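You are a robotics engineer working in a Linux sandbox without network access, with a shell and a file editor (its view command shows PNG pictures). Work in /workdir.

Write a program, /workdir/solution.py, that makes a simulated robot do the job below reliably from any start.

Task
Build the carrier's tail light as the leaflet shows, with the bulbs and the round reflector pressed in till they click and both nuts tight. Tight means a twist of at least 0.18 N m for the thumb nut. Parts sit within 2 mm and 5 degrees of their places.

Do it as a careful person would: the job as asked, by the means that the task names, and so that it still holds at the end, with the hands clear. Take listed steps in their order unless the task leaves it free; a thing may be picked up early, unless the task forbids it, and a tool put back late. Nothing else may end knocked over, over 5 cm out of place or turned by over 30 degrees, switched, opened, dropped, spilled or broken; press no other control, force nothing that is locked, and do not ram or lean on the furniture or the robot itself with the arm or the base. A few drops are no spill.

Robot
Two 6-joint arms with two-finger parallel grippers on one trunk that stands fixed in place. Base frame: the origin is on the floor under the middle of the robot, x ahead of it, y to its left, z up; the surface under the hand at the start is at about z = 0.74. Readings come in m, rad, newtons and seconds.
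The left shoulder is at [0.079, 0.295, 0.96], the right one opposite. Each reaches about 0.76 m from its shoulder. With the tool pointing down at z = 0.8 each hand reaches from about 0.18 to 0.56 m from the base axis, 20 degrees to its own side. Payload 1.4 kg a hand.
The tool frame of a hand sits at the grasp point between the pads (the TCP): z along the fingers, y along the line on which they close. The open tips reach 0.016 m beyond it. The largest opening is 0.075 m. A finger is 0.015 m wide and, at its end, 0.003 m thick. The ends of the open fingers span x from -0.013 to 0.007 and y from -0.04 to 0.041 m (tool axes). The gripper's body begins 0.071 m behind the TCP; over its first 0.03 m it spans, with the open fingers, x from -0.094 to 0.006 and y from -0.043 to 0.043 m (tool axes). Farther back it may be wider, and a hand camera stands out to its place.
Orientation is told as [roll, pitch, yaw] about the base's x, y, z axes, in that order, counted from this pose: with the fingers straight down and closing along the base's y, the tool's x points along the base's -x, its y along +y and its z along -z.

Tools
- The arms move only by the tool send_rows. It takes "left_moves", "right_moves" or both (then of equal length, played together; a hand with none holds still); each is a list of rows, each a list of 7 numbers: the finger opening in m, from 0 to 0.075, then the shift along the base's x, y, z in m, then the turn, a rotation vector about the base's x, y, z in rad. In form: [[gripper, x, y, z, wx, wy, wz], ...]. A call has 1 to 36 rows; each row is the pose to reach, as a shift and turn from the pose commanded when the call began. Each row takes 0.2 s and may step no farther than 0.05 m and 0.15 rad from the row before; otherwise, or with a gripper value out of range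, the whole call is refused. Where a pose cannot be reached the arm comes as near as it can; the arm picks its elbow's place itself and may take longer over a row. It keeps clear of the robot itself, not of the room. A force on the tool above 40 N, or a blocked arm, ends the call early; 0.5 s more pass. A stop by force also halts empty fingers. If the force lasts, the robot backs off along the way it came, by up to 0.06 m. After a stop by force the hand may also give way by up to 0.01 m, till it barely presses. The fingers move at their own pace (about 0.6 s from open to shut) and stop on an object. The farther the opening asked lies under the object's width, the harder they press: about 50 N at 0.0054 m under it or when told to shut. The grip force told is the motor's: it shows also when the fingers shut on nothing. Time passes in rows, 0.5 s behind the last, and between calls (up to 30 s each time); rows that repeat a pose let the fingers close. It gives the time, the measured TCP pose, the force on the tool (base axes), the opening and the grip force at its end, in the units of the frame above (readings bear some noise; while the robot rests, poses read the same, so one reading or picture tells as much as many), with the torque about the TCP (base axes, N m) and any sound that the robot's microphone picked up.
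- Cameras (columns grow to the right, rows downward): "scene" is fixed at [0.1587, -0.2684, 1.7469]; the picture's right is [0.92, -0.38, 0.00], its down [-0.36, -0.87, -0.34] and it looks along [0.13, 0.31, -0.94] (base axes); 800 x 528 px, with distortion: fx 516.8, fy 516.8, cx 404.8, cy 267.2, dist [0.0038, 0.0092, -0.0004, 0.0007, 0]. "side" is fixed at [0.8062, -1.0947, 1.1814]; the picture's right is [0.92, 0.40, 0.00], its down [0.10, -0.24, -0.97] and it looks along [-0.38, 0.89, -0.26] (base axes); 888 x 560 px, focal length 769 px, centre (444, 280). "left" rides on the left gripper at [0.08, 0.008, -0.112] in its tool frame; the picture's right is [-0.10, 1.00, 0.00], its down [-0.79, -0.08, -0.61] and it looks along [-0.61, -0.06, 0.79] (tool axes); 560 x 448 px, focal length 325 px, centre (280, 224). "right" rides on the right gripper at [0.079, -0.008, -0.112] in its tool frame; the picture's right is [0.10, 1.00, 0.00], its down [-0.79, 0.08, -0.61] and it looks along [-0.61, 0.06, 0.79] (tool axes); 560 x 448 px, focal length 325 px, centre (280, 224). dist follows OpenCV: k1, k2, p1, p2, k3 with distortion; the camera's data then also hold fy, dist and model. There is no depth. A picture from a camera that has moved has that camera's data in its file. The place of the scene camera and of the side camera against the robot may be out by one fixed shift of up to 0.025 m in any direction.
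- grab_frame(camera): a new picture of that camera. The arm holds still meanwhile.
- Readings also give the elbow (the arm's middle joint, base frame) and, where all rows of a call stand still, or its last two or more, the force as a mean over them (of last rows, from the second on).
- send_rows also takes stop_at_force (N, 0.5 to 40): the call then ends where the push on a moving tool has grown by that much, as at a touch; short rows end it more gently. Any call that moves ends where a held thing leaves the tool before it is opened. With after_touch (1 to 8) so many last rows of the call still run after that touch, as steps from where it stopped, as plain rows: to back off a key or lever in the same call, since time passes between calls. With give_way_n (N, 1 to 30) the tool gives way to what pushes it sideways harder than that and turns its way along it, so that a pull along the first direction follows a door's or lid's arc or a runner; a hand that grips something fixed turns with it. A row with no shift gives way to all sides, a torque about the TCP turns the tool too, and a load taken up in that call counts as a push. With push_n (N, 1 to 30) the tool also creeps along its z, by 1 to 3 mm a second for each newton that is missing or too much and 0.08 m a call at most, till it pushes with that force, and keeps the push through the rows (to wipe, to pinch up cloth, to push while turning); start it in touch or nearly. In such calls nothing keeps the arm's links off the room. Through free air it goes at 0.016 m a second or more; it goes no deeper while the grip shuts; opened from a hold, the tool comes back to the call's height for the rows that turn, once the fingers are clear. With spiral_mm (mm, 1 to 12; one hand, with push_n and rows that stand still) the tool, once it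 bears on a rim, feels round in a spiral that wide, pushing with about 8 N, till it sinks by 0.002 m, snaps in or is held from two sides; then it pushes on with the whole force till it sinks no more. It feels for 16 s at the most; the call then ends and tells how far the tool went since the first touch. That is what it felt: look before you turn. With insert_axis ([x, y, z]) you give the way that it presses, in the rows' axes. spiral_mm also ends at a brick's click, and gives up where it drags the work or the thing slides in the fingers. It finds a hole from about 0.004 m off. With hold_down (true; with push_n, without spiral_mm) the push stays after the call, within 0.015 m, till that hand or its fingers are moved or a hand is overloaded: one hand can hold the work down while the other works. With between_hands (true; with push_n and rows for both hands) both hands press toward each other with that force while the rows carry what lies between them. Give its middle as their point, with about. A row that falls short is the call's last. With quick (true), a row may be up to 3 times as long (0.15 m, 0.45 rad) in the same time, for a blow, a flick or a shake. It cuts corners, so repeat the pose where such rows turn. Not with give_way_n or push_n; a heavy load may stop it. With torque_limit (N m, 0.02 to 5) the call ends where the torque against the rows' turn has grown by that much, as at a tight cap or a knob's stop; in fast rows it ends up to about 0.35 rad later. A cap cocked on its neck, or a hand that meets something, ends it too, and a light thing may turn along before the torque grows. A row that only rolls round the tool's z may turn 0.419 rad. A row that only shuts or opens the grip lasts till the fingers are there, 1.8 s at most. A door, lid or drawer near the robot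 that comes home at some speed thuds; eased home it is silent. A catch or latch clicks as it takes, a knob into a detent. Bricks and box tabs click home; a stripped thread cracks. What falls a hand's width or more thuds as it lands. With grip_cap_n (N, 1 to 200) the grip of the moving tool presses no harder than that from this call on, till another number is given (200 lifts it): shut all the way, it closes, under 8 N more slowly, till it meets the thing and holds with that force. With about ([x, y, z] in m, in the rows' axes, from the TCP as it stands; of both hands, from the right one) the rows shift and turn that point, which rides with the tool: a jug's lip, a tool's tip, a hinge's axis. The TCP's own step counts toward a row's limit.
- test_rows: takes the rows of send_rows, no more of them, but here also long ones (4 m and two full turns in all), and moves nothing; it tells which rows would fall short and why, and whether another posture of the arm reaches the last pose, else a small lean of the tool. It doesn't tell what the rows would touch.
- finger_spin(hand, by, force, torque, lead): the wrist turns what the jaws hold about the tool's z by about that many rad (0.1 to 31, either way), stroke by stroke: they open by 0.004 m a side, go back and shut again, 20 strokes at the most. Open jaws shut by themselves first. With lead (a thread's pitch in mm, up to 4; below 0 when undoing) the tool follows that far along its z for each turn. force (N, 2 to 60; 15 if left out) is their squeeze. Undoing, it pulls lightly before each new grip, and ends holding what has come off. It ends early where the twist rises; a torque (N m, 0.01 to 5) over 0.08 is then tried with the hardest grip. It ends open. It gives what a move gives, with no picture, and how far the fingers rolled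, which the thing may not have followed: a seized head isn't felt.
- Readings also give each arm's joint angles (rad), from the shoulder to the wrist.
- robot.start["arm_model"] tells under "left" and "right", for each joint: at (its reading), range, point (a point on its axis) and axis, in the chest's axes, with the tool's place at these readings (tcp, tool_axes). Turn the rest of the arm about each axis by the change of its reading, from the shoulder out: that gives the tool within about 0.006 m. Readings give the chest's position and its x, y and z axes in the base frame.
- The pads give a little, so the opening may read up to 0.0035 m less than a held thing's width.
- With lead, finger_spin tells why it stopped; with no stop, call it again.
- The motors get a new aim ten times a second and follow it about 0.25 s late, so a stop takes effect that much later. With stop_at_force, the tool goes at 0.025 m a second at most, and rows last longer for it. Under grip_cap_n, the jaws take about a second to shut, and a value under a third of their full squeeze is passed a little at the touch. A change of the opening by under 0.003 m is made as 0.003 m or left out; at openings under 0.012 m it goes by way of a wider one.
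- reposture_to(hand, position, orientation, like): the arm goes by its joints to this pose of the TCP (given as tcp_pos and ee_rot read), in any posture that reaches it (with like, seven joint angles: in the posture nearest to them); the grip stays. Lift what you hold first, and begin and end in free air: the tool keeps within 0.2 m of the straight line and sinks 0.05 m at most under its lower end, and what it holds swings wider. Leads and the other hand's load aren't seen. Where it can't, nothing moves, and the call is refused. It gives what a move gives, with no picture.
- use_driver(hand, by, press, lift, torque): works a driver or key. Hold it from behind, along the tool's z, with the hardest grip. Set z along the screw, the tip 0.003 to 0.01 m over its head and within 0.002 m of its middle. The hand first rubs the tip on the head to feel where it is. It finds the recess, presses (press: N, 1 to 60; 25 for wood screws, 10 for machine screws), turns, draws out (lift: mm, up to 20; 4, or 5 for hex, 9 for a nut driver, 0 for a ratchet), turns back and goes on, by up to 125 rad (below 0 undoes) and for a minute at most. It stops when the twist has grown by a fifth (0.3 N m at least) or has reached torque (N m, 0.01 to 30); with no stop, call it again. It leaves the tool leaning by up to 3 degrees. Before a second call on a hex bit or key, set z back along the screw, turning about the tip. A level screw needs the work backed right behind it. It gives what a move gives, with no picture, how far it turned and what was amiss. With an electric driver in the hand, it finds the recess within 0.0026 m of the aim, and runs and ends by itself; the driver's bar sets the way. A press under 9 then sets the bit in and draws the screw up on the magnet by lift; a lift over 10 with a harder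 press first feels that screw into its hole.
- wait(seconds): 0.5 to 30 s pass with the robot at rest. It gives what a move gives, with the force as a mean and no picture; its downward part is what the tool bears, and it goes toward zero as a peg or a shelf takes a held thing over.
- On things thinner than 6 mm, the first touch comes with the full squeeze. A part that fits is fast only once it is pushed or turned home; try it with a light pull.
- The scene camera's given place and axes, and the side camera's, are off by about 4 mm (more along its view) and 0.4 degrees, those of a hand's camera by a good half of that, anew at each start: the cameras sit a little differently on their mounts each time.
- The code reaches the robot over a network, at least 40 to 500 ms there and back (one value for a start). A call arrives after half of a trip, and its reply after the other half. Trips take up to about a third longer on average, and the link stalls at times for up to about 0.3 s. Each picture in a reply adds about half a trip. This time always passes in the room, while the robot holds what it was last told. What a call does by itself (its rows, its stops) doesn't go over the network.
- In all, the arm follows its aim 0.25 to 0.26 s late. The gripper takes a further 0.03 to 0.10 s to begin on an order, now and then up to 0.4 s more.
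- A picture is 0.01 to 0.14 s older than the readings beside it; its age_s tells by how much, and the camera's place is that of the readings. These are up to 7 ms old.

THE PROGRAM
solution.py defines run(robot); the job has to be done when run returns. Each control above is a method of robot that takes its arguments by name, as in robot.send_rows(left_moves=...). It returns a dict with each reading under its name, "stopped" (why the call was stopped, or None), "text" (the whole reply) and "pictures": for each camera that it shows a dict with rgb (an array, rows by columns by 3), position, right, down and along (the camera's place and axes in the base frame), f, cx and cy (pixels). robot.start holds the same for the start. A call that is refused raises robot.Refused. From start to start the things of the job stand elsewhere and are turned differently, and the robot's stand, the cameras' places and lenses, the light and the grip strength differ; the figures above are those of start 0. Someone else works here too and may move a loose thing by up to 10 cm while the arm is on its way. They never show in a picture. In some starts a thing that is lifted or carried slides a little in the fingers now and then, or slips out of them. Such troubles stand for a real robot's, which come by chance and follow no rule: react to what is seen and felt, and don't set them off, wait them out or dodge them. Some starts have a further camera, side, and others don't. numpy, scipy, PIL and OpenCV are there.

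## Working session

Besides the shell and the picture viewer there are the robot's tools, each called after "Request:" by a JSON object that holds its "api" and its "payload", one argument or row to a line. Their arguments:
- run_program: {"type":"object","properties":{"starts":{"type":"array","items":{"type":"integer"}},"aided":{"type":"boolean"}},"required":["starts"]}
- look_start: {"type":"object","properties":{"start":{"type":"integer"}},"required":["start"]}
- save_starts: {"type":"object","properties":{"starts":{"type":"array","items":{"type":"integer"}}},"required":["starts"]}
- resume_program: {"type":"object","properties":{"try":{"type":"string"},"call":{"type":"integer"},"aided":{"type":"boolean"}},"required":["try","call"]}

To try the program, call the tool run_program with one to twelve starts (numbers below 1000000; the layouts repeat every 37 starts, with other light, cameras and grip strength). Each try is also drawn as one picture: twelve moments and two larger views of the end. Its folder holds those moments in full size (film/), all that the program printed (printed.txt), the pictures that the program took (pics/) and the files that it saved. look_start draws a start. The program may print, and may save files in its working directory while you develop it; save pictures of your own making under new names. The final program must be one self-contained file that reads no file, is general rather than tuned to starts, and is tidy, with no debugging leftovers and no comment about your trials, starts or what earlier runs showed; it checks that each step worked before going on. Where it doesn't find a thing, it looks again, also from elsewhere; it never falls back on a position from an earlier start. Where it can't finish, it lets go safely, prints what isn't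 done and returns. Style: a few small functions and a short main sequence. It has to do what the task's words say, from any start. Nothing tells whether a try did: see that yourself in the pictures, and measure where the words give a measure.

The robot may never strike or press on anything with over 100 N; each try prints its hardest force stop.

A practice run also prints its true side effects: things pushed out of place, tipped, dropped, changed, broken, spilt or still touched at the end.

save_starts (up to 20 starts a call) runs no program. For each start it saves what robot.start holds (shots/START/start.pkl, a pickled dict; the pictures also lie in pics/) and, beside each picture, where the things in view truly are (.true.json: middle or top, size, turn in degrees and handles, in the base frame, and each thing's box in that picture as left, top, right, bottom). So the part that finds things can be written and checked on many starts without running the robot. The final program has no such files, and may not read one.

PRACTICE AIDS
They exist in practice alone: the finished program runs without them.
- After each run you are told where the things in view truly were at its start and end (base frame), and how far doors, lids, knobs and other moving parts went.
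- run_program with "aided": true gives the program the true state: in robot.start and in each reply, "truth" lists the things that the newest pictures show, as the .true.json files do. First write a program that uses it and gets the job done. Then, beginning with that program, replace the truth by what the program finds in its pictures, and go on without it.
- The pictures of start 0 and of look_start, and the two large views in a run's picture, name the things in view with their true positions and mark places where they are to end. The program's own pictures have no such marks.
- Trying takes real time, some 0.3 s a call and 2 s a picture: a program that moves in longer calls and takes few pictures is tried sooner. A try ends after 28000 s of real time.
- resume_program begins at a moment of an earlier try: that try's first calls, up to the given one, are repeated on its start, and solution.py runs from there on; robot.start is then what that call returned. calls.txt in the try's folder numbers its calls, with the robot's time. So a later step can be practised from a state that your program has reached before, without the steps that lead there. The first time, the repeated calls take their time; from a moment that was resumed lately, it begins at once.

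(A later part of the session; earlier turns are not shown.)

```bash
cd /workdir && wc -l src/*.py && ls
```

```text
  109 src/a_geometry.py
  262 src/b_models.py
  210 src/c_vision.py
  191 src/d_finding.py
  212 src/e_arm.py
  156 src/f_bench.py
  159 src/g_planning.py
  204 src/h_skills.py
  134 src/i_job.py
 1637 total
__pycache__
ba.py
build.py
ck
dev
dv.py
kin.py
lags.txt
pics
py
runs
shots
show.py
sm.sh
snap.sh
snaps
solution.py
src
start0
tmp
trace.txt
tt.sh
util.py
views
```

```bash
cd /workdir && cat src/a_geometry.py src/b_models.py
```

```text
import itertools
from dataclasses import dataclass, field, replace
from functools import cached_property, lru_cache

import cv2
import numpy as np
from scipy import ndimage
from scipy.spatial.transform import Rotation

MM, DEG = 1e-3, np.pi / 180
X, Y, Z = np.eye(3)


# ------------------------------------------------------------------ poses

def norm(v):
    return np.linalg.norm(v, axis=-1)


def unit(v):
    return v / np.maximum(norm(v), 1e-12)[..., None]


def dot(a, b):
    return (a * b).sum(-1)


def angle(a, b):
    return np.arccos(np.clip(dot(a, b), -1, 1))


def shift(v):
    v = np.asarray(v, float)
    pose = np.tile(np.eye(4), v.shape[:-1] + (1, 1))
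    pose[..., :3, 3] = v
    return pose


def turn(axis, by=1.0):
    v = np.multiply.outer(by, axis)
    pose = shift(0 * v)
    pose[..., :3, :3] = Rotation.from_rotvec(v).as_matrix()
    return pose


def frame(origin, axis, toward=X + 0.01 * Y):
    """The pose at origin with its z along axis and its x on the side of toward."""
    y = unit(np.cross(axis, toward + 1e-9 * Y))
    pose = shift(origin)
    pose[:3, :3] = np.c_[np.cross(y, axis), y, axis]
    return pose


def carry(pose, points):
    return points @ np.swapaxes(pose[..., :3, :3], -1, -2) + pose[..., None, :3, 3]


def nudge(pose, step):
    """The pose shifted by step[:3] and turned about its own origin by step[3:]."""
    return shift(pose[:3, 3] + step[:3]) @ turn(step[3:]) @ shift(-pose[:3, 3]) @ pose


def between(a, b):
    """The step that nudges pose a to pose b."""
    return np.r_[b[:3, 3] - a[:3, 3], Rotation.from_matrix(b[:3, :3] @ a[:3, :3].T).as_rotvec()]


inverse = np.linalg.inv
DOWN = turn(Y, np.pi)


# ------------------------------------------------------------------ arm kinematics
# Joints: heading, upper arm's elevation, elbow bend, wrist bend, side swing, roll.

SIDES = {'left': 1, 'right': -1}
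SHOULDER = np.array([0.06, 0.3, 0.96])
STEP, UPPER, FORE, DROP = 0.02, 0.264, 0.2522, 0.074
WRIST = np.array([-0.0439, 0, -0.1662])
JOINT_AXES = np.array([Z, -Y, Y, -Y, X, Z])
JOINT_MIN = np.array([-2.0, -0.45, 0.12, -0.17, -1.5, -2.05])
JOINT_MAX = np.array([2.0, 2.6, 2.75, 2.8, 1.5, 2.05])


def links(q, side):
    """The poses of the six links and, last, of the tool."""
    offsets = [SHOULDER * [1, side, 1], STEP * X, UPPER * X, FORE * X, -DROP * Z, 0 * Z]
    local = shift(offsets) @ turn(JOINT_AXES * q[:, None])
    return np.array(list(itertools.accumulate([*local, DOWN @ shift(-WRIST)], np.matmul)))


def joints(tool, side):
    """The joint angles for tool poses; the elbow's bend is zero for those out of reach."""
    x, y, z = (tool[..., :3, k] for k in range(3))
    wrist = tool[..., :3, 3] + tool[..., :3, :3] @ WRIST - SHOULDER * [1, side, 1]
    heading = np.arctan2(wrist[..., 1], wrist[..., 0])
    c, s = np.cos(heading), np.sin(heading)
    lean = np.arctan2(c * z[..., 0] + s * z[..., 1], -z[..., 2])
    swing = np.arcsin(np.clip(c * z[..., 1] - s * z[..., 0], -1, 1))
    ahead = np.stack([np.cos(lean) * c, np.cos(lean) * s, np.sin(lean)], -1)
    roll = np.arctan2(-dot(y, ahead), -dot(x, ahead))
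    out = norm(wrist[..., :2]) - STEP - DROP * np.sin(lean)
    up = wrist[..., 2] + DROP * np.cos(lean)
    bend = np.arccos(np.clip((out ** 2 + up ** 2 - UPPER ** 2 - FORE ** 2) / (2 * UPPER * FORE), -1, 1))
    rise = np.arctan2(up, out) + np.arctan2(FORE * np.sin(bend), UPPER + FORE * np.cos(bend))
    return np.stack([heading, rise, bend, lean - rise + bend, swing, roll], -1)


def joint_room(q):
    return np.minimum(q - JOINT_MIN, JOINT_MAX - q).min(-1)
from a_geometry import *


# ------------------------------------------------------------------ what the things look like
# All places are in the board's frame: the origin lies on the floor under the middle of the
# housing, x points across the housing toward the leaflet, y along it to the left.

TABLE, BOARD, HOUSING = 0.740, 0.749, 0.7626
BOARD_X, BOARD_Y = (-0.1923, 0.1361), 0.3292
SOCKETS = 0.056 * np.arange(2, -3, -1)
STUDS, THREAD_PITCH = (0.168, -0.168), 0.001
SOCKET_TOP, STUD_TOP, TAB_TOP, TAB_X = 0.7804, 0.787, 0.7635, -0.057
RACKS = ((0.027, 3), (-0.028, 2))
RACK_Y, RACK_PITCH, RACK_TOP = -0.268, 0.042, 0.759
BEZEL_REST = np.array([0.097, 0, 0.759])


def line_edge(a, b, outward, rounding, face):
    """Edge points, one a row: place, direction, the side face's normal, the rounding radius and,
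    where the side face differs in shade from the top, its height."""
    a, b = np.array(a), np.array(b)
    count = max(2, int(norm(b - a) / (5 * MM)))
    points = a + np.outer(np.arange(count) + 0.5, b - a) / count - rounding * (outward + Z)
    return np.c_[points, np.tile([*unit(b - a), *outward, rounding, face], (count, 1))]


def ring_edge(x, y, z, radius, face=0.0):
    """The top edge of a boss or, with a radius below zero, of a hole."""
    count = int(8 + abs(radius) / MM)
    around = (np.arange(count) + 0.5) * 2 * np.pi / count
    out = np.c_[np.cos(around), np.sin(around), 0 * around]
    return np.c_[[x, y, z] + radius * out, np.cross(Z, out), out, 0 * around, 0 * around + face]


def box_edges(x0, x1, y0, y1, z, face=0.0, rounding=0.0, corner=2 * MM):
    sides = [((x, y0 + corner, z), (x, y1 - corner, z), normal) for x, normal in ((x0, -X), (x1, X))]
    sides += [((x0 + corner, y, z), (x1 - corner, y, z), normal) for y, normal in ((y0, -Y), (y1, Y))]
    return np.vstack([line_edge(*side, rounding, face) for side in sides])


def block(x0, x1, y0, y1, top):
    """An upright solid as a row: middle, half sizes, turn, rounding radius, top, slope of the top."""
    return [(x0 + x1) / 2, (y0 + y1) / 2, (x1 - x0) / 2, (y1 - y0) / 2, 0, 0, top, 0]


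def post(x, y, radius, top):
    return [x, y, 0, 0, 0, radius, top, 0]


def fixture():
    """The edges and the solids of the board with the housing in its cleats."""
    boxes = [(*BOARD_X, -BOARD_Y, BOARD_Y, BOARD)]
    boxes += [(x - 0.0142, x + 0.0142, RACK_Y - half, RACK_Y + half, RACK_TOP)
              for x, holes in RACKS for half in [holes * RACK_PITCH / 2 - 0.0037]]
    for side in (1, -1):
        boxes += [(*sorted([0.034 * s, 0.0425 * s]), *sorted([0.0841 * side, 0.1575 * side]), 0.7536)
                  for s in (1, -1)]
        boxes += [(-0.0193, 0.0193, *sorted([0.187 * side, 0.1957 * side]), 0.7536)]
    housing, tab = (-0.033, 0.033, -0.186, 0.186, HOUSING), (-0.079, -0.028, -0.025, 0.025, 0.755)
    posts = [(0, y, SOCKET_TOP, 0.011) for y in SOCKETS] + [(0, y, STUD_TOP, 0.002) for y in STUDS]
    posts += [(TAB_X, 0, TAB_TOP, 0.0107), (-0.093, -0.27, 0.758, 0.01)]
    posts += [(0.0901 - 0.072 * (k // 2), 0.302 - 0.068 * (k % 2), 0.7505, 0.0104) for k in range(5)]
    holes = [(0, y, SOCKET_TOP, -0.0077) for y in SOCKETS] + [(TAB_X, 0, TAB_TOP, -0.0045)]
    holes += [(x, RACK_Y + RACK_PITCH * (k - (n - 1) / 2), RACK_TOP, -0.0077) for x, n in RACKS for k in range(n)]
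    edges = [box_edges(*box, face=box[4] - BOARD or BOARD - TABLE) for box in boxes]
    edges += [box_edges(-0.1907, -0.1773, -0.055, 0.055, BOARD, face=1)]
    edges += [box_edges(*housing, 0, 3 * MM, 6 * MM), box_edges(*tab, 0, 2 * MM, 4 * MM)]
    edges += [ring_edge(x, y, z, r, face=z - BOARD + 4 * MM) for x, y, z, r in posts + holes]
    solids = [block(*box) for box in boxes + [housing, tab]] + [post(x, y, max(r, 5 * MM), z) for x, y, z, r in posts]
    return np.vstack(edges), np.array(solids)


FIXTURE_EDGES, FIXTURE_SOLIDS = fixture()
# The table, and the space that the tray of cloths and the folded shirt take beside the board.
FURNITURE = [block(-2, 2, -2, 2, TABLE), block(0.028, 0.32, 0.367, 0.8, 0.782), block(0.06, 0.3, 0.41, 0.8, 0.88),
             block(0.025, 0.38, -0.8, -0.367, 0.772)]


def silhouette(edges, eye):
    """Those edge points that show as one clear line, with their directions."""
    sight = unit(eye - edges[:, :3])
    facing = dot(sight, edges[:, 6:9])
    clear = (facing < 0) | (facing * edges[:, 10] > 0.008 * norm(eye - edges[:, :3]))
    edges, sight = edges[clear], sight[clear]
    out = unit(np.cross(edges[:, 3:6], sight))
    out *= np.sign(dot(out, edges[:, 6:9] + Z))[:, None]
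    return edges[:, :3] + out * edges[:, 9:10], edges[:, 3:6]


def distance(points, solids):
    """From each point to each solid; below zero inside."""
    x, y, half_x, half_y, yaw, radius, top, slope = solids.T.astype(np.float32)
    points = points[..., None, :].astype(np.float32)
    dx, dy, c, s = points[..., 0] - x, points[..., 1] - y, np.cos(yaw), np.sin(yaw)
    u, v = abs(c * dx + s * dy) - half_x, abs(c * dy - s * dx) - half_y
    beside = np.sqrt(np.maximum(u, 0) ** 2 + np.maximum(v, 0) ** 2) + np.minimum(np.maximum(u, v), 0) - radius
    above = (points[..., 2] - top - slope * (c * dx + s * dy)) / np.sqrt(1 + slope ** 2)
    return np.where((beside > 0) & (above > 0), np.sqrt(beside ** 2 + above ** 2), np.maximum(beside, above))


def hidden(points, eye, solids):
    """Whether a solid stands between the eye and each point."""
    sight = unit(eye - points)
    steps = np.array([2, 4, 7, 11, 16, 23, 31, 40, 52, 66]) * MM
    return (distance(points[:, None] + steps[:, None] * sight[:, None], solids) < -0.3 * MM).any((1, 2))


def ground(points):
    on_board = (BOARD_X[0] < points[..., 0]) & (points[..., 0] < BOARD_X[1]) & (abs(points[..., 1]) < BOARD_Y)
    return np.where(on_board, BOARD, TABLE)


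class Shape:
    """A turned part. Its section runs from the foot round the outside to the top, as
    (radius, height) in mm, with a third number where the corner shows as a line."""

    def __init__(self, *section):
        self.section = np.array([corner[:2] for corner in section]) * MM
        self.marked = [len(corner) > 2 for corner in section]
        self.radius, self.height = self.section.max(0)
        self.inside = np.zeros((400, 400), np.uint8)
        cv2.fillPoly(self.inside, [np.round(self.section * 4000).astype(np.int32) + [0, 1]], 1)

    @lru_cache(maxsize=None)
    def outline(self, degrees):
        """The points and directions of its lines, seen from the x side, so far off its axis."""
        eye = self.height / 2 * Z + 0.2 * (np.sin(degrees * DEG) * X + np.cos(degrees * DEG) * Z)
        runs = np.roll(self.section, -1, 0) - self.section
        normals = unit(runs[:, ::-1] * [1, -1])
        points, directions, sources = [], [], []
        for k, (r, z) in enumerate(self.section):
            ring = ring_edge(0, 0, z, r)
            before, after = (dot(eye - ring[:, :3], n[0] * ring[:, 6:9] + n[1] * Z) > 0 for n in normals[[k - 1, k]])
            convex = normals[k - 1] @ runs[k] < 0
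            shows = (r > 0) & ((convex & (before != after)) | (self.marked[k] & before & after))
            points += [*ring[shows, :3]]
            directions += [*ring[shows, 3:6]]
            cosine = (r - normals[k, 1] * (eye[2] - z) / max(normals[k, 0], 1e-9)) / max(eye[0], 1e-9)
            if normals[k, 0] > 0 and abs(cosine) < 1:
                count = int(norm(runs[k]) / (3 * MM) + 0.5)
                for side, i in itertools.product((1, -1), range(count)):
                    plane = np.array([[cosine, side * np.sqrt(1 - cosine ** 2), 0], Z])
                    points.append((self.section[k] + runs[k] * (i + 0.5) / count) @ plane)
                    directions.append(unit(runs[k]) @ plane)
            sources += [k] * (len(points) - len(sources))
        points, directions = np.array(points), np.array(directions)
        rays = points[:, None] + np.arange(1, 60, 0.7)[:, None] * MM * unit(eye - points)[:, None]
        cells = np.clip(np.stack([rays[..., 2] * 4000 + 1.5, norm(rays[..., :2]) * 4000 + 1.5]), 0, 399).astype(int)
        seen = self.inside[cells[0], cells[1]].sum(1) < 3
        points, directions, sources = points[seen], directions[seen], np.array(sources)[seen]
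        sight = unit(points - eye)
        normals = unit(np.cross(directions, sight))
        gaps = 0.2 * (sight[:, None] - sight)
        alike = (norm(gaps) < 3 * MM) & (abs(dot(gaps, normals)) < 1.2 * MM) & (abs(normals @ normals.T) > 0.9)
        single = ~(alike & (sources[:, None] < sources)).any(1)
        return points[single], directions[single]


SHAPES = {
    'cup': Shape((11.6, 0, 1), (14.3, 0, 1), (14.3, 7, 1), (18.1, 15, 1), (18.1, 22, 1), (16, 22, 1), (16, 15), (11.8, 7)),
    'bulb': Shape((0, 0), (6.3, 0), (7.2, 1), (7.2, 15, 1), (9.3, 16), (9.3, 29), (7.6, 33), (4, 35.2), (0, 36)),
    'lens': Shape((21, 0, 1), (26.4, 0), (26.4, 2.7, 1), (23.6, 2.7), (22.5, 46.5, 1), (0, 48), (0, 45), (21, 45)),
    'nut': Shape((3.3, 0, 1), (7, 0, 1), (7, 8, 1), (12.2, 8, 1), (12.2, 19, 1), (3, 19, 1)),
    'reflector': Shape((0, 0), (4, 0), (4, 8), (20, 8), (20, 17, 1), (17.5, 17, 1), (0, 18)),
}


class Bezel:
    """The flat frame; its own x runs across it and its origin is in the middle of its underside."""
    width, length, height, radius = 0.058, 0.3666, 0.009, 0.185
    edges = np.vstack([box_edges(-width / 2, width / 2, -length / 2, length / 2, height, height, corner=12 * MM)]
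                      + [ring_edge(0, y, 0.009, -0.0242, 0.009) for y in SOCKETS]
                      + [ring_edge(0, y, 0.009, -0.0033, 0.009) for y in STUDS])


class Leaflet:
    """The leaning sheet; its origin is in the middle of its foot."""
    width, length, height, radius = 0.15, 0.42, 0.258, 0.25
    edges = box_edges(0, 0.298, -0.21, 0.21, 0, face=1)
    edges[:, :9] = (edges[:, :9].reshape(-1, 3) @ turn(Y, -60 * DEG)[:3, :3].T).reshape(-1, 9)


SHAPES.update(bezel=Bezel(), leaflet=Leaflet())


@dataclass(eq=False)
class Part:
    kind: str
    pose: np.ndarray
    colour: str = ''
    seated: bool = False
    mishaps: int = 0

    @property
    def shape(self):
        return SHAPES[self.kind]

    @property
    def axis(self):
        return self.pose[:3, 2]

    @property
    def middle(self):
        return self.pose[:3, 3] + self.axis * self.shape.height / 2

    @property
    def marks(self):
        """The points of its foot that have to come over their places."""
        return carry(self.pose, np.outer([1, -1], SOCKETS[0] * Y) if self.kind == 'bezel' else 0 * X)

    def at(self, pose):
        return replace(self, pose=pose)

    def lines(self, eye):
        if self.kind in ('bezel', 'leaflet'):
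            pose = self.pose
            points, directions = silhouette(self.shape.edges, carry(inverse(pose), eye)[0])
        else:
            pose = frame(self.pose[:3, 3], self.axis, eye - self.middle)
            points, directions = self.shape.outline(2 * round(angle(unit(eye - self.middle), self.axis) / DEG / 2))
        return carry(pose, points), directions @ pose[:3, :3].T

    def balls(self):
        """Points on its skin, as balls of no size."""
        if self.kind == 'bezel':
            points = self.shape.edges[::6, :3] * [1, 1, 0]
        else:
            rims = self.shape.section[cv2.convexHull(self.shape.section.astype(np.float32), returnPoints=False)[:, 0]]
            points = np.vstack([ring_edge(0, 0, z, r)[::3, :3] for r, z in rims if r])
        return np.c_[carry(self.pose, points), np.zeros(len(points))]

    def solid(self):
        shape, (x, y, z) = self.shape, self.middle
        yaw = np.arctan2(*self.pose[1::-1, 0])
        if self.kind == 'bezel':
            return [x, y, shape.width / 2, shape.length / 2, yaw, 0, z + shape.height / 2, 0]
        if self.kind == 'leaflet':
            x, y, _ = carry(self.pose, shape.width / 2 * X)[0]
            return [x, y, shape.width / 2, shape.length / 2, yaw, 0, z, shape.height / shape.width]
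        flat = norm(self.axis[:2])
        top = self.pose[2, 3] + (shape.section @ [flat, self.axis[2]]).max()
        length = max(flat * shape.height / 2 - 0.4 * flat * shape.radius, 0)
        return [x, y, length, 0, np.arctan2(*self.axis[1::-1]), shape.radius, top, 0]


# The finger by its height along the tool: z, x of its back edge, thickness (mm).
FINGER = np.array([(16, -6, 3), (11, -11, 3.7), (5, -17, 5), (-3, -24, 7), (-10, -30, 9), (-17, -36, 11), (-25, -43, 13),
                   (-33, -50, 15.5), (-40, -56, 18), (-45, -66, 20), (-50, -77, 22), (-56, -88, 24), (-71, -94, 27)]) * MM
BODY_POINTS = np.array(list(itertools.product(np.linspace(-94, 6, 4), np.linspace(-43, 43, 5), (-71, -101)))) * MM


def finger_points(opening, side):
    return np.array([(x, side * (opening / 2 + share * thick), z) for z, back, thick in FINGER
                     for x, share in ((back, 0), (back, 0.5), (back, 1), (back / 2, 1), (7 * MM, 0), (7 * MM, 1))])


def hand_balls(opening):
    """The hand as balls (x, y, z, radius) in the tool's frame."""
    skin = np.vstack([finger_points(opening, 1), finger_points(opening, -1), BODY_POINTS])
    camera = [(87, 0, -123, 27)] + [(x, 0, -125, 12) for x in (15, 35, 55)]
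    wrist = [(-44, 0, -125, 34), (-44, 0, -170, 45), (-80, 0, -175, 40), (-44, 0, -215, 45)]
    return np.vstack([np.c_[skin, np.zeros(len(skin))], np.array(camera + wrist) * MM])
```

```bash
cd /workdir && cat src/c_vision.py src/d_finding.py
```

```text
from b_models import *


# ------------------------------------------------------------------ fitting models to pictures

class View:
    """A picture, the pose of its camera, and the pixels that nothing of the robot covers."""

    def __init__(self, picture, pose):
        self.rgb, self.f, self.pose = picture['rgb'], picture['f'], pose
        self.centre = np.array([picture['cx'], picture['cy']]) - 0.5
        if 'dist' in picture:
            lens = np.array([[self.f, 0, self.centre[0]], [0, picture.get('fy', self.f), self.centre[1]], Z])
            plain = lens.copy()
            plain[1, 1] = self.f
            self.rgb = cv2.undistort(self.rgb, lens, np.array(picture['dist'], float), None, plain)
        self.smooth = cv2.GaussianBlur(self.rgb, (0, 0), 0.8)
        self.open = np.zeros(self.rgb.shape[:2], np.uint8)
        self.open[4:-4, 4:-4] = 1

    @property
    def eye(self):
        return self.pose[:3, 3]

    @cached_property
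    def edges(self):
        return edge_maps(self, 0.3)

    @cached_property
    def broad_edges(self):
        return cv2.dilate(self.edges.astype(np.int16), np.ones((3, 3))).astype(np.int8)

    def pixels(self, points):
        seen = (points - self.eye) @ self.pose[:3, :3]
        return self.f * seen[..., :2] / np.maximum(seen[..., 2:], MM) + self.centre

    def sample(self, image, pixels):
        x, y = np.moveaxis(np.clip(pixels + 0.5, 0, np.array(image.shape[1::-1]) - 1).astype(int), -1, 0)
        return image[y, x]

    def sees(self, points):
        return self.sample(self.open, self.pixels(points)) > 0

    def blot(self, mask, points, margin):
        """Clears from the mask what lies within the points' hull, or within margin pixels of it."""
        if len(points):
            hull = cv2.convexHull(np.clip(self.pixels(points), -3000, 3000).round().astype(np.int32))
            cv2.fillConvexPoly(mask, hull, 0)
            cv2.polylines(mask, [hull], True, 0, 2 * margin + 1)

    def project(self, points, directions):
        """The pixels of points on lines, and the unit normals of those lines in the picture."""
        pixels = self.pixels(points)
        return pixels, unit(self.pixels(points + 0.1 * MM * directions) - pixels)[:, ::-1] * [1, -1]

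    def match(self, points, directions, reach):
        """For each point on a line: how many pixels off the nearest strong edge lies, how far to
        trust that, and how that distance changes as the point shifts."""
        if not len(points):
            return np.zeros(0), np.zeros(0), np.zeros((0, 3))
        pixels, normals = self.project(points, directions)
        steps = np.arange(-reach - 1.5, reach + 1.6, 0.5)
        colours = 0
        for aside in (-1.2, 0, 1.2):
            at = (pixels + aside * normals[:, ::-1] * [1, -1])[:, None] + steps[:, None] * normals[:, None]
            colours += cv2.remap(self.smooth, at.astype(np.float32), None, cv2.INTER_CUBIC) / 3
        steps, contrast = steps[2:-2], norm(colours[:, 4:] - colours[:, :-4])
        left, middle, right = contrast[:, :-2], contrast[:, 1:-1], contrast[:, 2:]
        peaks = (middle >= left) * (middle > right) * np.sqrt(middle) * np.exp(-(steps[1:-1] / reach) ** 2)
        best = np.arange(len(points)), peaks.argmax(1)
        a, b, c = left[best], middle[best], right[best]
        offsets = steps[1:-1][best[1]] + np.clip(0.25 * (a - c) / np.minimum(a - 2 * b + c, -1e-6), -0.5, 0.5)
        seen = (points - self.eye) @ self.pose[:3, :3]
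        slopes = self.f / seen[:, 2:] * np.c_[normals, -dot(normals, seen[:, :2]) / seen[:, 2]]
        return offsets, np.clip((b - 6) / 30, 0, 1) * (peaks[best] > 0), slopes @ self.pose[:3, :3].T


def adjust(prior, doubt, measure, reaches, start=None):
    """The pose that agrees best with a prior of this covariance and with the edges. measure(pose,
    reach) gives their offsets, weights and derivatives. Gives the pose, its covariance, and how much
    of the edges' length was found in place."""
    pose, firmness = prior if start is None else start, inverse(doubt)
    for reach in reaches:
        offsets, trust, slopes = measure(pose, reach)
        step = np.zeros(6)
        for _ in range(4):
            weighted = slopes.T * trust / (1 + ((offsets - slopes @ step) / (0.35 * reach)) ** 2) / 0.5
            spread = inverse(weighted @ slopes + firmness)
            step = spread @ (weighted @ offsets + firmness @ between(pose, prior))
        pose = nudge(pose, step)
    return pose, spread, np.sqrt(trust) * (abs(offsets - slopes @ step) < 1)


def fixture_lines(view, solids):
    points, directions = silhouette(FIXTURE_EDGES, view.eye)
    seen = view.sees(points)
    seen[seen] = ~hidden(points[seen], view.eye, solids)
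    return points[seen], directions[seen]


def edge_maps(view, blur):
    """For each of eight directions, how much more edge there is along it than across it (up to 100).
    All clear edges count alike, and each only along its ridge."""
    image = view.smooth.astype(np.float32)
    gx, gy = cv2.Sobel(image, -1, 1, 0) / 8, cv2.Sobel(image, -1, 0, 1) / 8
    xx, xy, yy = (cv2.transform(a * b, np.ones((1, 3))) for a, b in ((gx, gx), (gx, gy), (gy, gy)))
    faint = 4 + (cv2.blur(image.mean(2), (15, 15)) / 32) ** 2
    scale = view.open / (np.maximum(xx + yy, 2 * cv2.GaussianBlur(xx + yy, (0, 0), 2)) + faint)
    maps = [cv2.GaussianBlur(((xx - yy) * np.cos(a) + 2 * xy * np.sin(a)) * scale, (0, 0), blur)
            for a in np.arange(8) * np.pi / 4]
    return (np.dstack(maps) * 100).astype(np.int8)


def direction_index(normals):
    return np.round(np.arctan2(normals[:, 1], normals[:, 0]) * 8 / np.pi).astype(int) % 8


def rough_cameras(view, doubt, span=48):
    """A few poses of the camera, drawn by its covariance and then panned, that put the board's edges
    near those in the picture."""
    maps = np.pad(edge_maps(view, 2.5), ((span, span), (span, span), (0, 0))).transpose(2, 0, 1).copy()
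    given, options = view.pose, []
    points, directions = (rows[::2] for rows in silhouette(FIXTURE_EDGES, view.eye))
    for step in np.random.default_rng(0).multivariate_normal(np.zeros(6), 1.5 * doubt, 200):
        view.pose = nudge(given, step)
        seen = view.sees(points)
        pixels, normals = view.project(points[seen], directions[seen])
        score = np.zeros((span + 1, span + 1), np.int32)
        for (x, y), k in zip(pixels.round().astype(int), direction_index(normals)):
            score += maps[k, y:y + 2 * span + 1:2, x:x + 2 * span + 1:2]
        y, x = np.array(np.unravel_index(score.argmax(), score.shape)) * 2 - span
        options.append((score.max(), view.pose @ turn(np.array([y, -x, 0]) / view.f / 1.1)))
    view.pose = given
    return [pose for _, pose in sorted(options, key=lambda option: -option[0])[:5]]


def locate_camera(view, doubt, solids):
    """Corrects the view's pose by the board's edges. Gives the covariance, or None if they don't fit."""
    prior = view.pose
    rough = np.trace(doubt[3:, 3:]) + np.trace(doubt[:3, :3]) / 0.25 ** 2 > 0.035 ** 2

    def measure(pose, reach):
        view.pose = pose
        points, directions = fixture_lines(view, solids)
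        offsets, trust, slopes = view.match(points, directions, reach)
        return offsets, trust, -np.c_[slopes, np.cross(points - view.eye, slopes)]

    if rough:
        fits = [adjust(prior, doubt, measure, (9, 7, 5, 4, 3, 2, 2), start) for start in rough_cameras(view, doubt)]
    else:
        fits = [adjust(prior, doubt, measure, (6, 4, 3, 2))]
    pose, spread, view.found = max(fits, key=lambda fit: fit[2].sum())
    found, share = view.found.sum(), view.found.mean() if len(view.found) else 0
    good = any(found > least and share > part for least, part in (((35, 0.8), (100, 0.66)) if rough else ((25, 0.6), (120, 0.48))))
    view.pose = pose if good else prior
    return spread if good else None


def fit_part(part, views, doubt, solids=None, reaches=(5, 3, 2, 2)):
    """The part moved to fit the views."""
    lift = shift(part.shape.height / 2 * Z)

    def measure(centre, reach):
        trial, rows = part.at(centre @ inverse(lift)), []
        for view in views:
            points, directions = trial.lines(view.eye)
            if solids is not None:
                seen = view.sees(points) & ~hidden(points, view.eye, solids)
                points, directions = points[seen], directions[seen]
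            offsets, trust, slopes = view.match(points, directions, reach)
            trust *= min(1, 20 / (len(points) + 1))
            rows.append((offsets, trust, np.c_[slopes, np.cross(points - trial.middle, slopes)]))
        return map(np.concatenate, zip(*rows))

    return part.at(adjust(part.pose @ lift, doubt, measure, reaches)[0] @ inverse(lift))


def doubt_of(mm, degrees):
    return np.diag(np.r_[np.ones(3) * mm * MM, np.ones(3) * degrees * DEG] ** 2)


def camera_pose(picture):
    pose = shift(picture['position'])
    pose[:3, :3] = Rotation.from_matrix(np.c_[picture['right'], picture['down'], picture['along']]).as_matrix()
    return pose


def grid(xs, ys, z):
    return np.array(list(itertools.product(xs, ys, [z])))


def find_board(picture):
    """The robot's base in the board's frame, from a picture of the fixed camera."""
    view = View(picture, camera_pose(picture))
    red, _, blue = np.moveaxis(view.smooth.astype(np.float32), -1, 0)
    warmth = (red - blue) / (red + blue + 20)
    wood = np.clip((warmth - np.median(warmth)) * 10, 0, 1)
    maps = edge_maps(view, 2.0) / np.float32(100)
    edges = FIXTURE_EDGES[(FIXTURE_EDGES[:, 9] > 0) | (FIXTURE_EDGES[:, 2] == BOARD)][::5]
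    inside = grid((-0.17, -0.11, -0.05, 0.053), np.linspace(-0.31, 0.31, 10), BOARD)
    outside = np.vstack([grid((-0.02, 0.02, -0.21, 0.155), np.linspace(-0.17, 0.17, 7), BOARD),
                         grid(np.linspace(-0.17, 0.12, 6), (-0.345, 0.345), BOARD)])
    places, options = grid(np.arange(0.25, 0.7, 0.005), np.arange(-0.25, 0.25, 0.005), 0), []
    for spin in turn(Z, np.arange(-15, 16, 3) * DEG):
        ways = direction_index(view.project(carry(spin, edges[:, :3]) + 0.45 * X, carry(spin, edges[:, 3:6]))[1])
        cues = [(maps[..., k], point, 1) for k, point in zip(ways, edges[:, :3])]
        cues += [(wood, point, 1) for point in inside] + [(wood, point, -1) for point in outside]
        score = sum(sign * view.sample(image, view.pixels(places + carry(spin, point))) for image, point, sign in cues)
        options.append((score.max(), shift(places[score.argmax()]) @ spin))
    return inverse(max(options, key=lambda option: option[0])[1])
from c_vision import *


# ------------------------------------------------------------------ finding the loose parts

# The tilts (degrees) at which each kind of part can rest, on the flat or across the board's edge.
RESTS = {'cup': (0, 24, 72, 180), 'bulb': (0, 90), 'lens': (0, 14, 93, 180), 'nut': (0, 60, 90, 180),
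         'reflector': (0, 25, 180)}
# Kind and colour in the order of the search: their number, and the circles (height, radius) that they show.
KIT = {('bezel', ''): (1, []),
       ('lens', 'red'): (3, [(48, 22.5)]), ('lens', 'orange'): (1, [(48, 22.5)]), ('lens', 'white'): (1, [(48, 22.5)]),
       ('reflector', 'red'): (1, [(17, 19)]), ('nut', 'brass'): (2, [(17, 12)]),
       ('bulb', 'white'): (5, [(10, 9.7), (27, 9.7)]), ('cup', 'chrome'): (5, [(22, 17), (14, 14)])}


def ramp(value, low, high):
    return np.clip((value - low) / (high - low), 0, 1)


@lru_cache(maxsize=20)
def colour_cue(view, colour, radius):
    """For each pixel, how much it looks like part of a thing of this colour and size, from 0 to 1."""
    red, green, blue = np.moveaxis(view.smooth.astype(np.float32) + 5, -1, 0)
    redness, yellowness = 1 - green / red, 1 - blue / green
    if colour == 'red':
        return ramp(redness, 0.55, 0.65)
    if colour == 'orange':
        return ramp(yellowness, 0.5, 0.65) * ramp(redness, 0.2, 0.3) * ramp(redness, 0.7, 0.6)
    if colour == 'brass':
        return ramp(yellowness - redness, 0.12, 0.25) * ramp(redness, 0.45, 0.35) * ramp(redness, -0.12, -0.04)
    if colour == 'white':
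        width = np.ones(int(3 * radius * view.f / max(view.eye[2] - BOARD, 0.12)), np.uint8)
        around = cv2.morphologyEx(np.where(view.open, blue, 260), cv2.MORPH_OPEN, np.outer(width, width))
        return ramp(blue / around, 1.07, 1.27) * ramp(yellowness, 0.22, 0.15)
    return ramp(redness, 0.55, 0.45)


def resting(kind, place, tilt, heading):
    """The part with its middle over the place and its lowest point as high as the place."""
    shape, pose = SHAPES[kind], turn(Z, heading) @ turn(Y, tilt)
    if kind == 'bezel':
        return Part(kind, shift(place) @ pose)
    pose[:3, 3] = place - pose[:3, 2] * shape.height / 2
    pose[2, 3] = place[2] + (shape.section @ [np.sin(tilt), -np.cos(tilt)]).max()
    return Part(kind, pose)


def rests(kind, place):
    """The ways in which a part may lie at the place, on each of the levels there."""
    levels = set(ground(place + ring_edge(0, 0, 0, 12 * MM)[:, :3]))
    for level, tilt in itertools.product(levels, np.array(RESTS[kind]) * DEG):
        count = 1 + int(20 * np.sin(tilt) + 0.5)
        yield from (resting(kind, np.r_[place[:2], level], tilt, 2 * np.pi * k / count) for k in range(count))


def rest_doubt(part):
    """How far a part that was guessed so may be off: hardly in tilt if it stands square."""
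    tilt = 1 if abs(part.axis[2]) > 0.995 else 5
    return doubt_of(np.array([3, 3, 0.5 + 0.4 * tilt]), np.array([tilt, tilt, 10]))


def worth(view, points):
    """How good the view is for each of these points; zero where it doesn't show them."""
    sight = view.eye - points
    return view.sees(points) * unit(sight)[..., 2] ** 2 / (norm(sight) + 0.1) ** 2


def best_views(views, place, solids, count=4):
    around = place + 15 * MM * np.array([0 * X, X, -X, Y, -Y])
    worths = [(worth(view, around) * ~hidden(around, view.eye, solids)).mean() for view in views]
    return [views[k] for k in np.argsort(worths)[::-1][:count] if worths[k] > 0.25 * max(worths)]


def likeness(part, views, offsets=np.zeros((1, 3)), solids=None, every=1):
    """How well the part's lines lie along the views' edges if it is shifted by each offset: the mean
    (up to 1), and the sum of what each point has over chance."""
    total, count = 0, 3
    for view in views:
        points, directions = (rows[::every] for rows in part.lines(view.eye))
        shown = slice(None) if solids is None else ~hidden(points, view.eye, solids)
        pixels, normals = view.project(points[shown], directions[shown])
        moved = pixels[:, None] + view.pixels(part.middle + offsets) - view.pixels(part.middle)
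        x, y = np.moveaxis(np.clip(moved + 0.5, 0, np.array(view.open.shape[::-1]) - 1).astype(int), -1, 0)
        total += (view.broad_edges if every > 1 else view.edges)[y, x, direction_index(normals)[:, None]].sum(0) / 100
        count += 0.8 * view.open[y, x].sum(0, dtype=int) + 0.2 * len(pixels)
    return total / count, total - 0.2 * count


def best_shifts(parts, views, offsets):
    """Each part shifted to where it fits the views best; the best first."""
    scores = np.array([likeness(part, views, offsets, every=2)[1] for part in parts])
    return [parts[k].at(shift(offsets[scores[k].argmax()]) @ parts[k].pose) for k in np.argsort(-scores.max(1))]


def colour_share(part, views):
    """How much of the part's coloured end has that colour in the views."""
    size = part.shape
    core = carry(part.pose, np.vstack([ring_edge(0, 0, z * size.height, size.radius / 2)[:, :3] for z in (0.6, 0.85)]))
    shares = [view.sample(colour_cue(view, part.colour, size.radius), view.pixels(core))[view.sees(core)] for view in views]
    return np.concatenate([[0], *shares]).mean()


def sunk(part):
    """Whether the part would be inside the board or something fixed on it."""
    low = part.middle[2] < 0.772 and part.kind not in ('bezel', 'reflector')
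    return low and distance(part.middle, FIXTURE_SOLIDS).min() < 5.5 * MM


def belief(part, views, solids=None):
    """How sure it is that the part lies so, up to 1, and the weight of that evidence."""
    colour = ramp(colour_share(part, views), -0.1, 0.4) if part.colour else 1
    return np.ravel(likeness(part, views, solids=solids)) * colour * (not sunk(part))


def identify(part, views, solids, span=12 * MM):
    """The belief in, and the pose of, the part as it fits best near where it is thought to be."""
    steps = np.arange(-span, span + MM, 2 * MM)
    if part.kind == 'bezel':
        guesses = [part.at(part.pose @ spin) for spin in turn(Z, np.arange(-4, 5) * DEG)]
    else:
        views = best_views(views, part.middle + part.shape.height / 2 * Z, solids)
        solids = solids[distance(part.middle, solids) < 0.09]
        guesses = [part, *(part.at(rest.pose) for rest in rests(part.kind, part.middle))]
    if not views:
        return 0, part
    guesses = [part, *best_shifts(guesses, views, grid(steps, steps, 0))[:6]]
    parts = [fit_part(guess, views, rest_doubt(guess), solids, (4, 3, 2, 2)) for guess in guesses]
    best = max(parts, key=lambda option: belief(option, views, solids)[1])
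    return belief(best, views, solids)[0], best


def promise(kind, colour, places, views, known):
    """For each place, how much the views show a round thing there, of this size and colour and not yet known."""
    around = np.arange(16) * np.pi / 8
    rays, ways = np.c_[np.cos(around), np.sin(around)], np.arange(16) % 8
    circles = np.array(KIT[kind, colour][1]) * MM
    rims, cores, weights = np.zeros((3, len(circles), len(places))) + np.array([0, 0, 0.5])[:, None, None]
    for view in views:
        new = view.open.copy()
        for part in known:
            view.blot(new, part.lines(view.eye)[0], 2)
        cue = cv2.blur(colour_cue(view, colour, SHAPES[kind].radius) * new, (7, 7))
        edges = cv2.GaussianBlur(view.broad_edges.astype(np.float32) * new[..., None], (0, 0), 1.0) / 100
        for k, (height, radius) in enumerate(circles):
            seen = view.sample(new, view.pixels(places + height * Z)) > 0
            points = places[seen] + height * Z
            pixels, weight = view.pixels(points)[:, None], worth(view, points)
            spokes = rays * (radius * view.f / norm(view.eye - points))[:, None, None]
            x, y = np.moveaxis(np.clip(pixels + spokes + 0.5, 0, np.array(new.shape[::-1]) - 1).astype(int), -1, 0)
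            rims[k, seen] += weight * edges[y, x, ways].mean(1)
            cores[k, seen] += weight * view.sample(cue, pixels + spokes[:, ::4] / 2).mean(1)
            weights[k, seen] += weight
    return (np.maximum(rims, 0) * cores / weights ** 2).max(0)


def apart(part, others):
    return all(distance(part.middle, np.array([other.solid()]))[0] > 4 * MM for other in others)


def search(kind, colour, places, views, known, tries):
    """The parts of one kind and colour that may lie at the places, with the belief in each; the surest first."""
    solids = np.array([*FIXTURE_SOLIDS, *(part.solid() for part in known)])
    if kind == 'bezel':
        xs, ys = np.arange(-0.17, 0.24, 0.004), np.arange(-0.14, 0.14, 0.004)
        guesses = [find_flat(kind, best_views(views, places.mean(0), solids), xs, ys, z, np.arange(-40, 41, 2))
                   for z in (BOARD, BEZEL_REST[2])]
        return [max((identify(guess, views, solids) for guess in guesses), key=lambda option: option[0])]
    hope, options, found = promise(kind, colour, places, views, known), [], []
    while len(options) < tries and hope.max() > 0.02:
        place = places[hope.argmax()]
        hope[norm(places - place) < 0.6 * SHAPES[kind].radius + 0.012] = 0
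        options.append(identify(replace(resting(kind, place, 0, 0), colour=colour), views, solids))
    for score, part in sorted(options, key=lambda option: -option[0]):
        if score > 0.15 and apart(part, known + [other for _, other in found]):
            found.append((score, part))
    return found


def find_flat(kind, views, xs, ys, z, turns):
    """The leaflet or the bezel, standing at one of these places and turns, fitted to the views."""
    options = []
    for spin in turn(Z, turns * DEG):
        places, score = grid(xs, ys, z), 0
        for view in views:
            points, directions = (rows[::4] for rows in Part(kind, shift(places.mean(0)) @ spin).lines(view.eye))
            ways = direction_index(view.project(points, directions)[1])
            score += sum(view.sample(view.broad_edges[..., k], view.pixels(places + point - places.mean(0))).astype(int)
                         for k, point in zip(ways, points))
        options.append((score.max(), shift(places[score.argmax()]) @ spin))
    guess = Part(kind, max(options, key=lambda option: option[0])[1])
    return fit_part(guess, views, doubt_of(np.array([5, 5, 1]), np.array([0.3, 0.3, 2])), FIXTURE_SOLIDS)
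```

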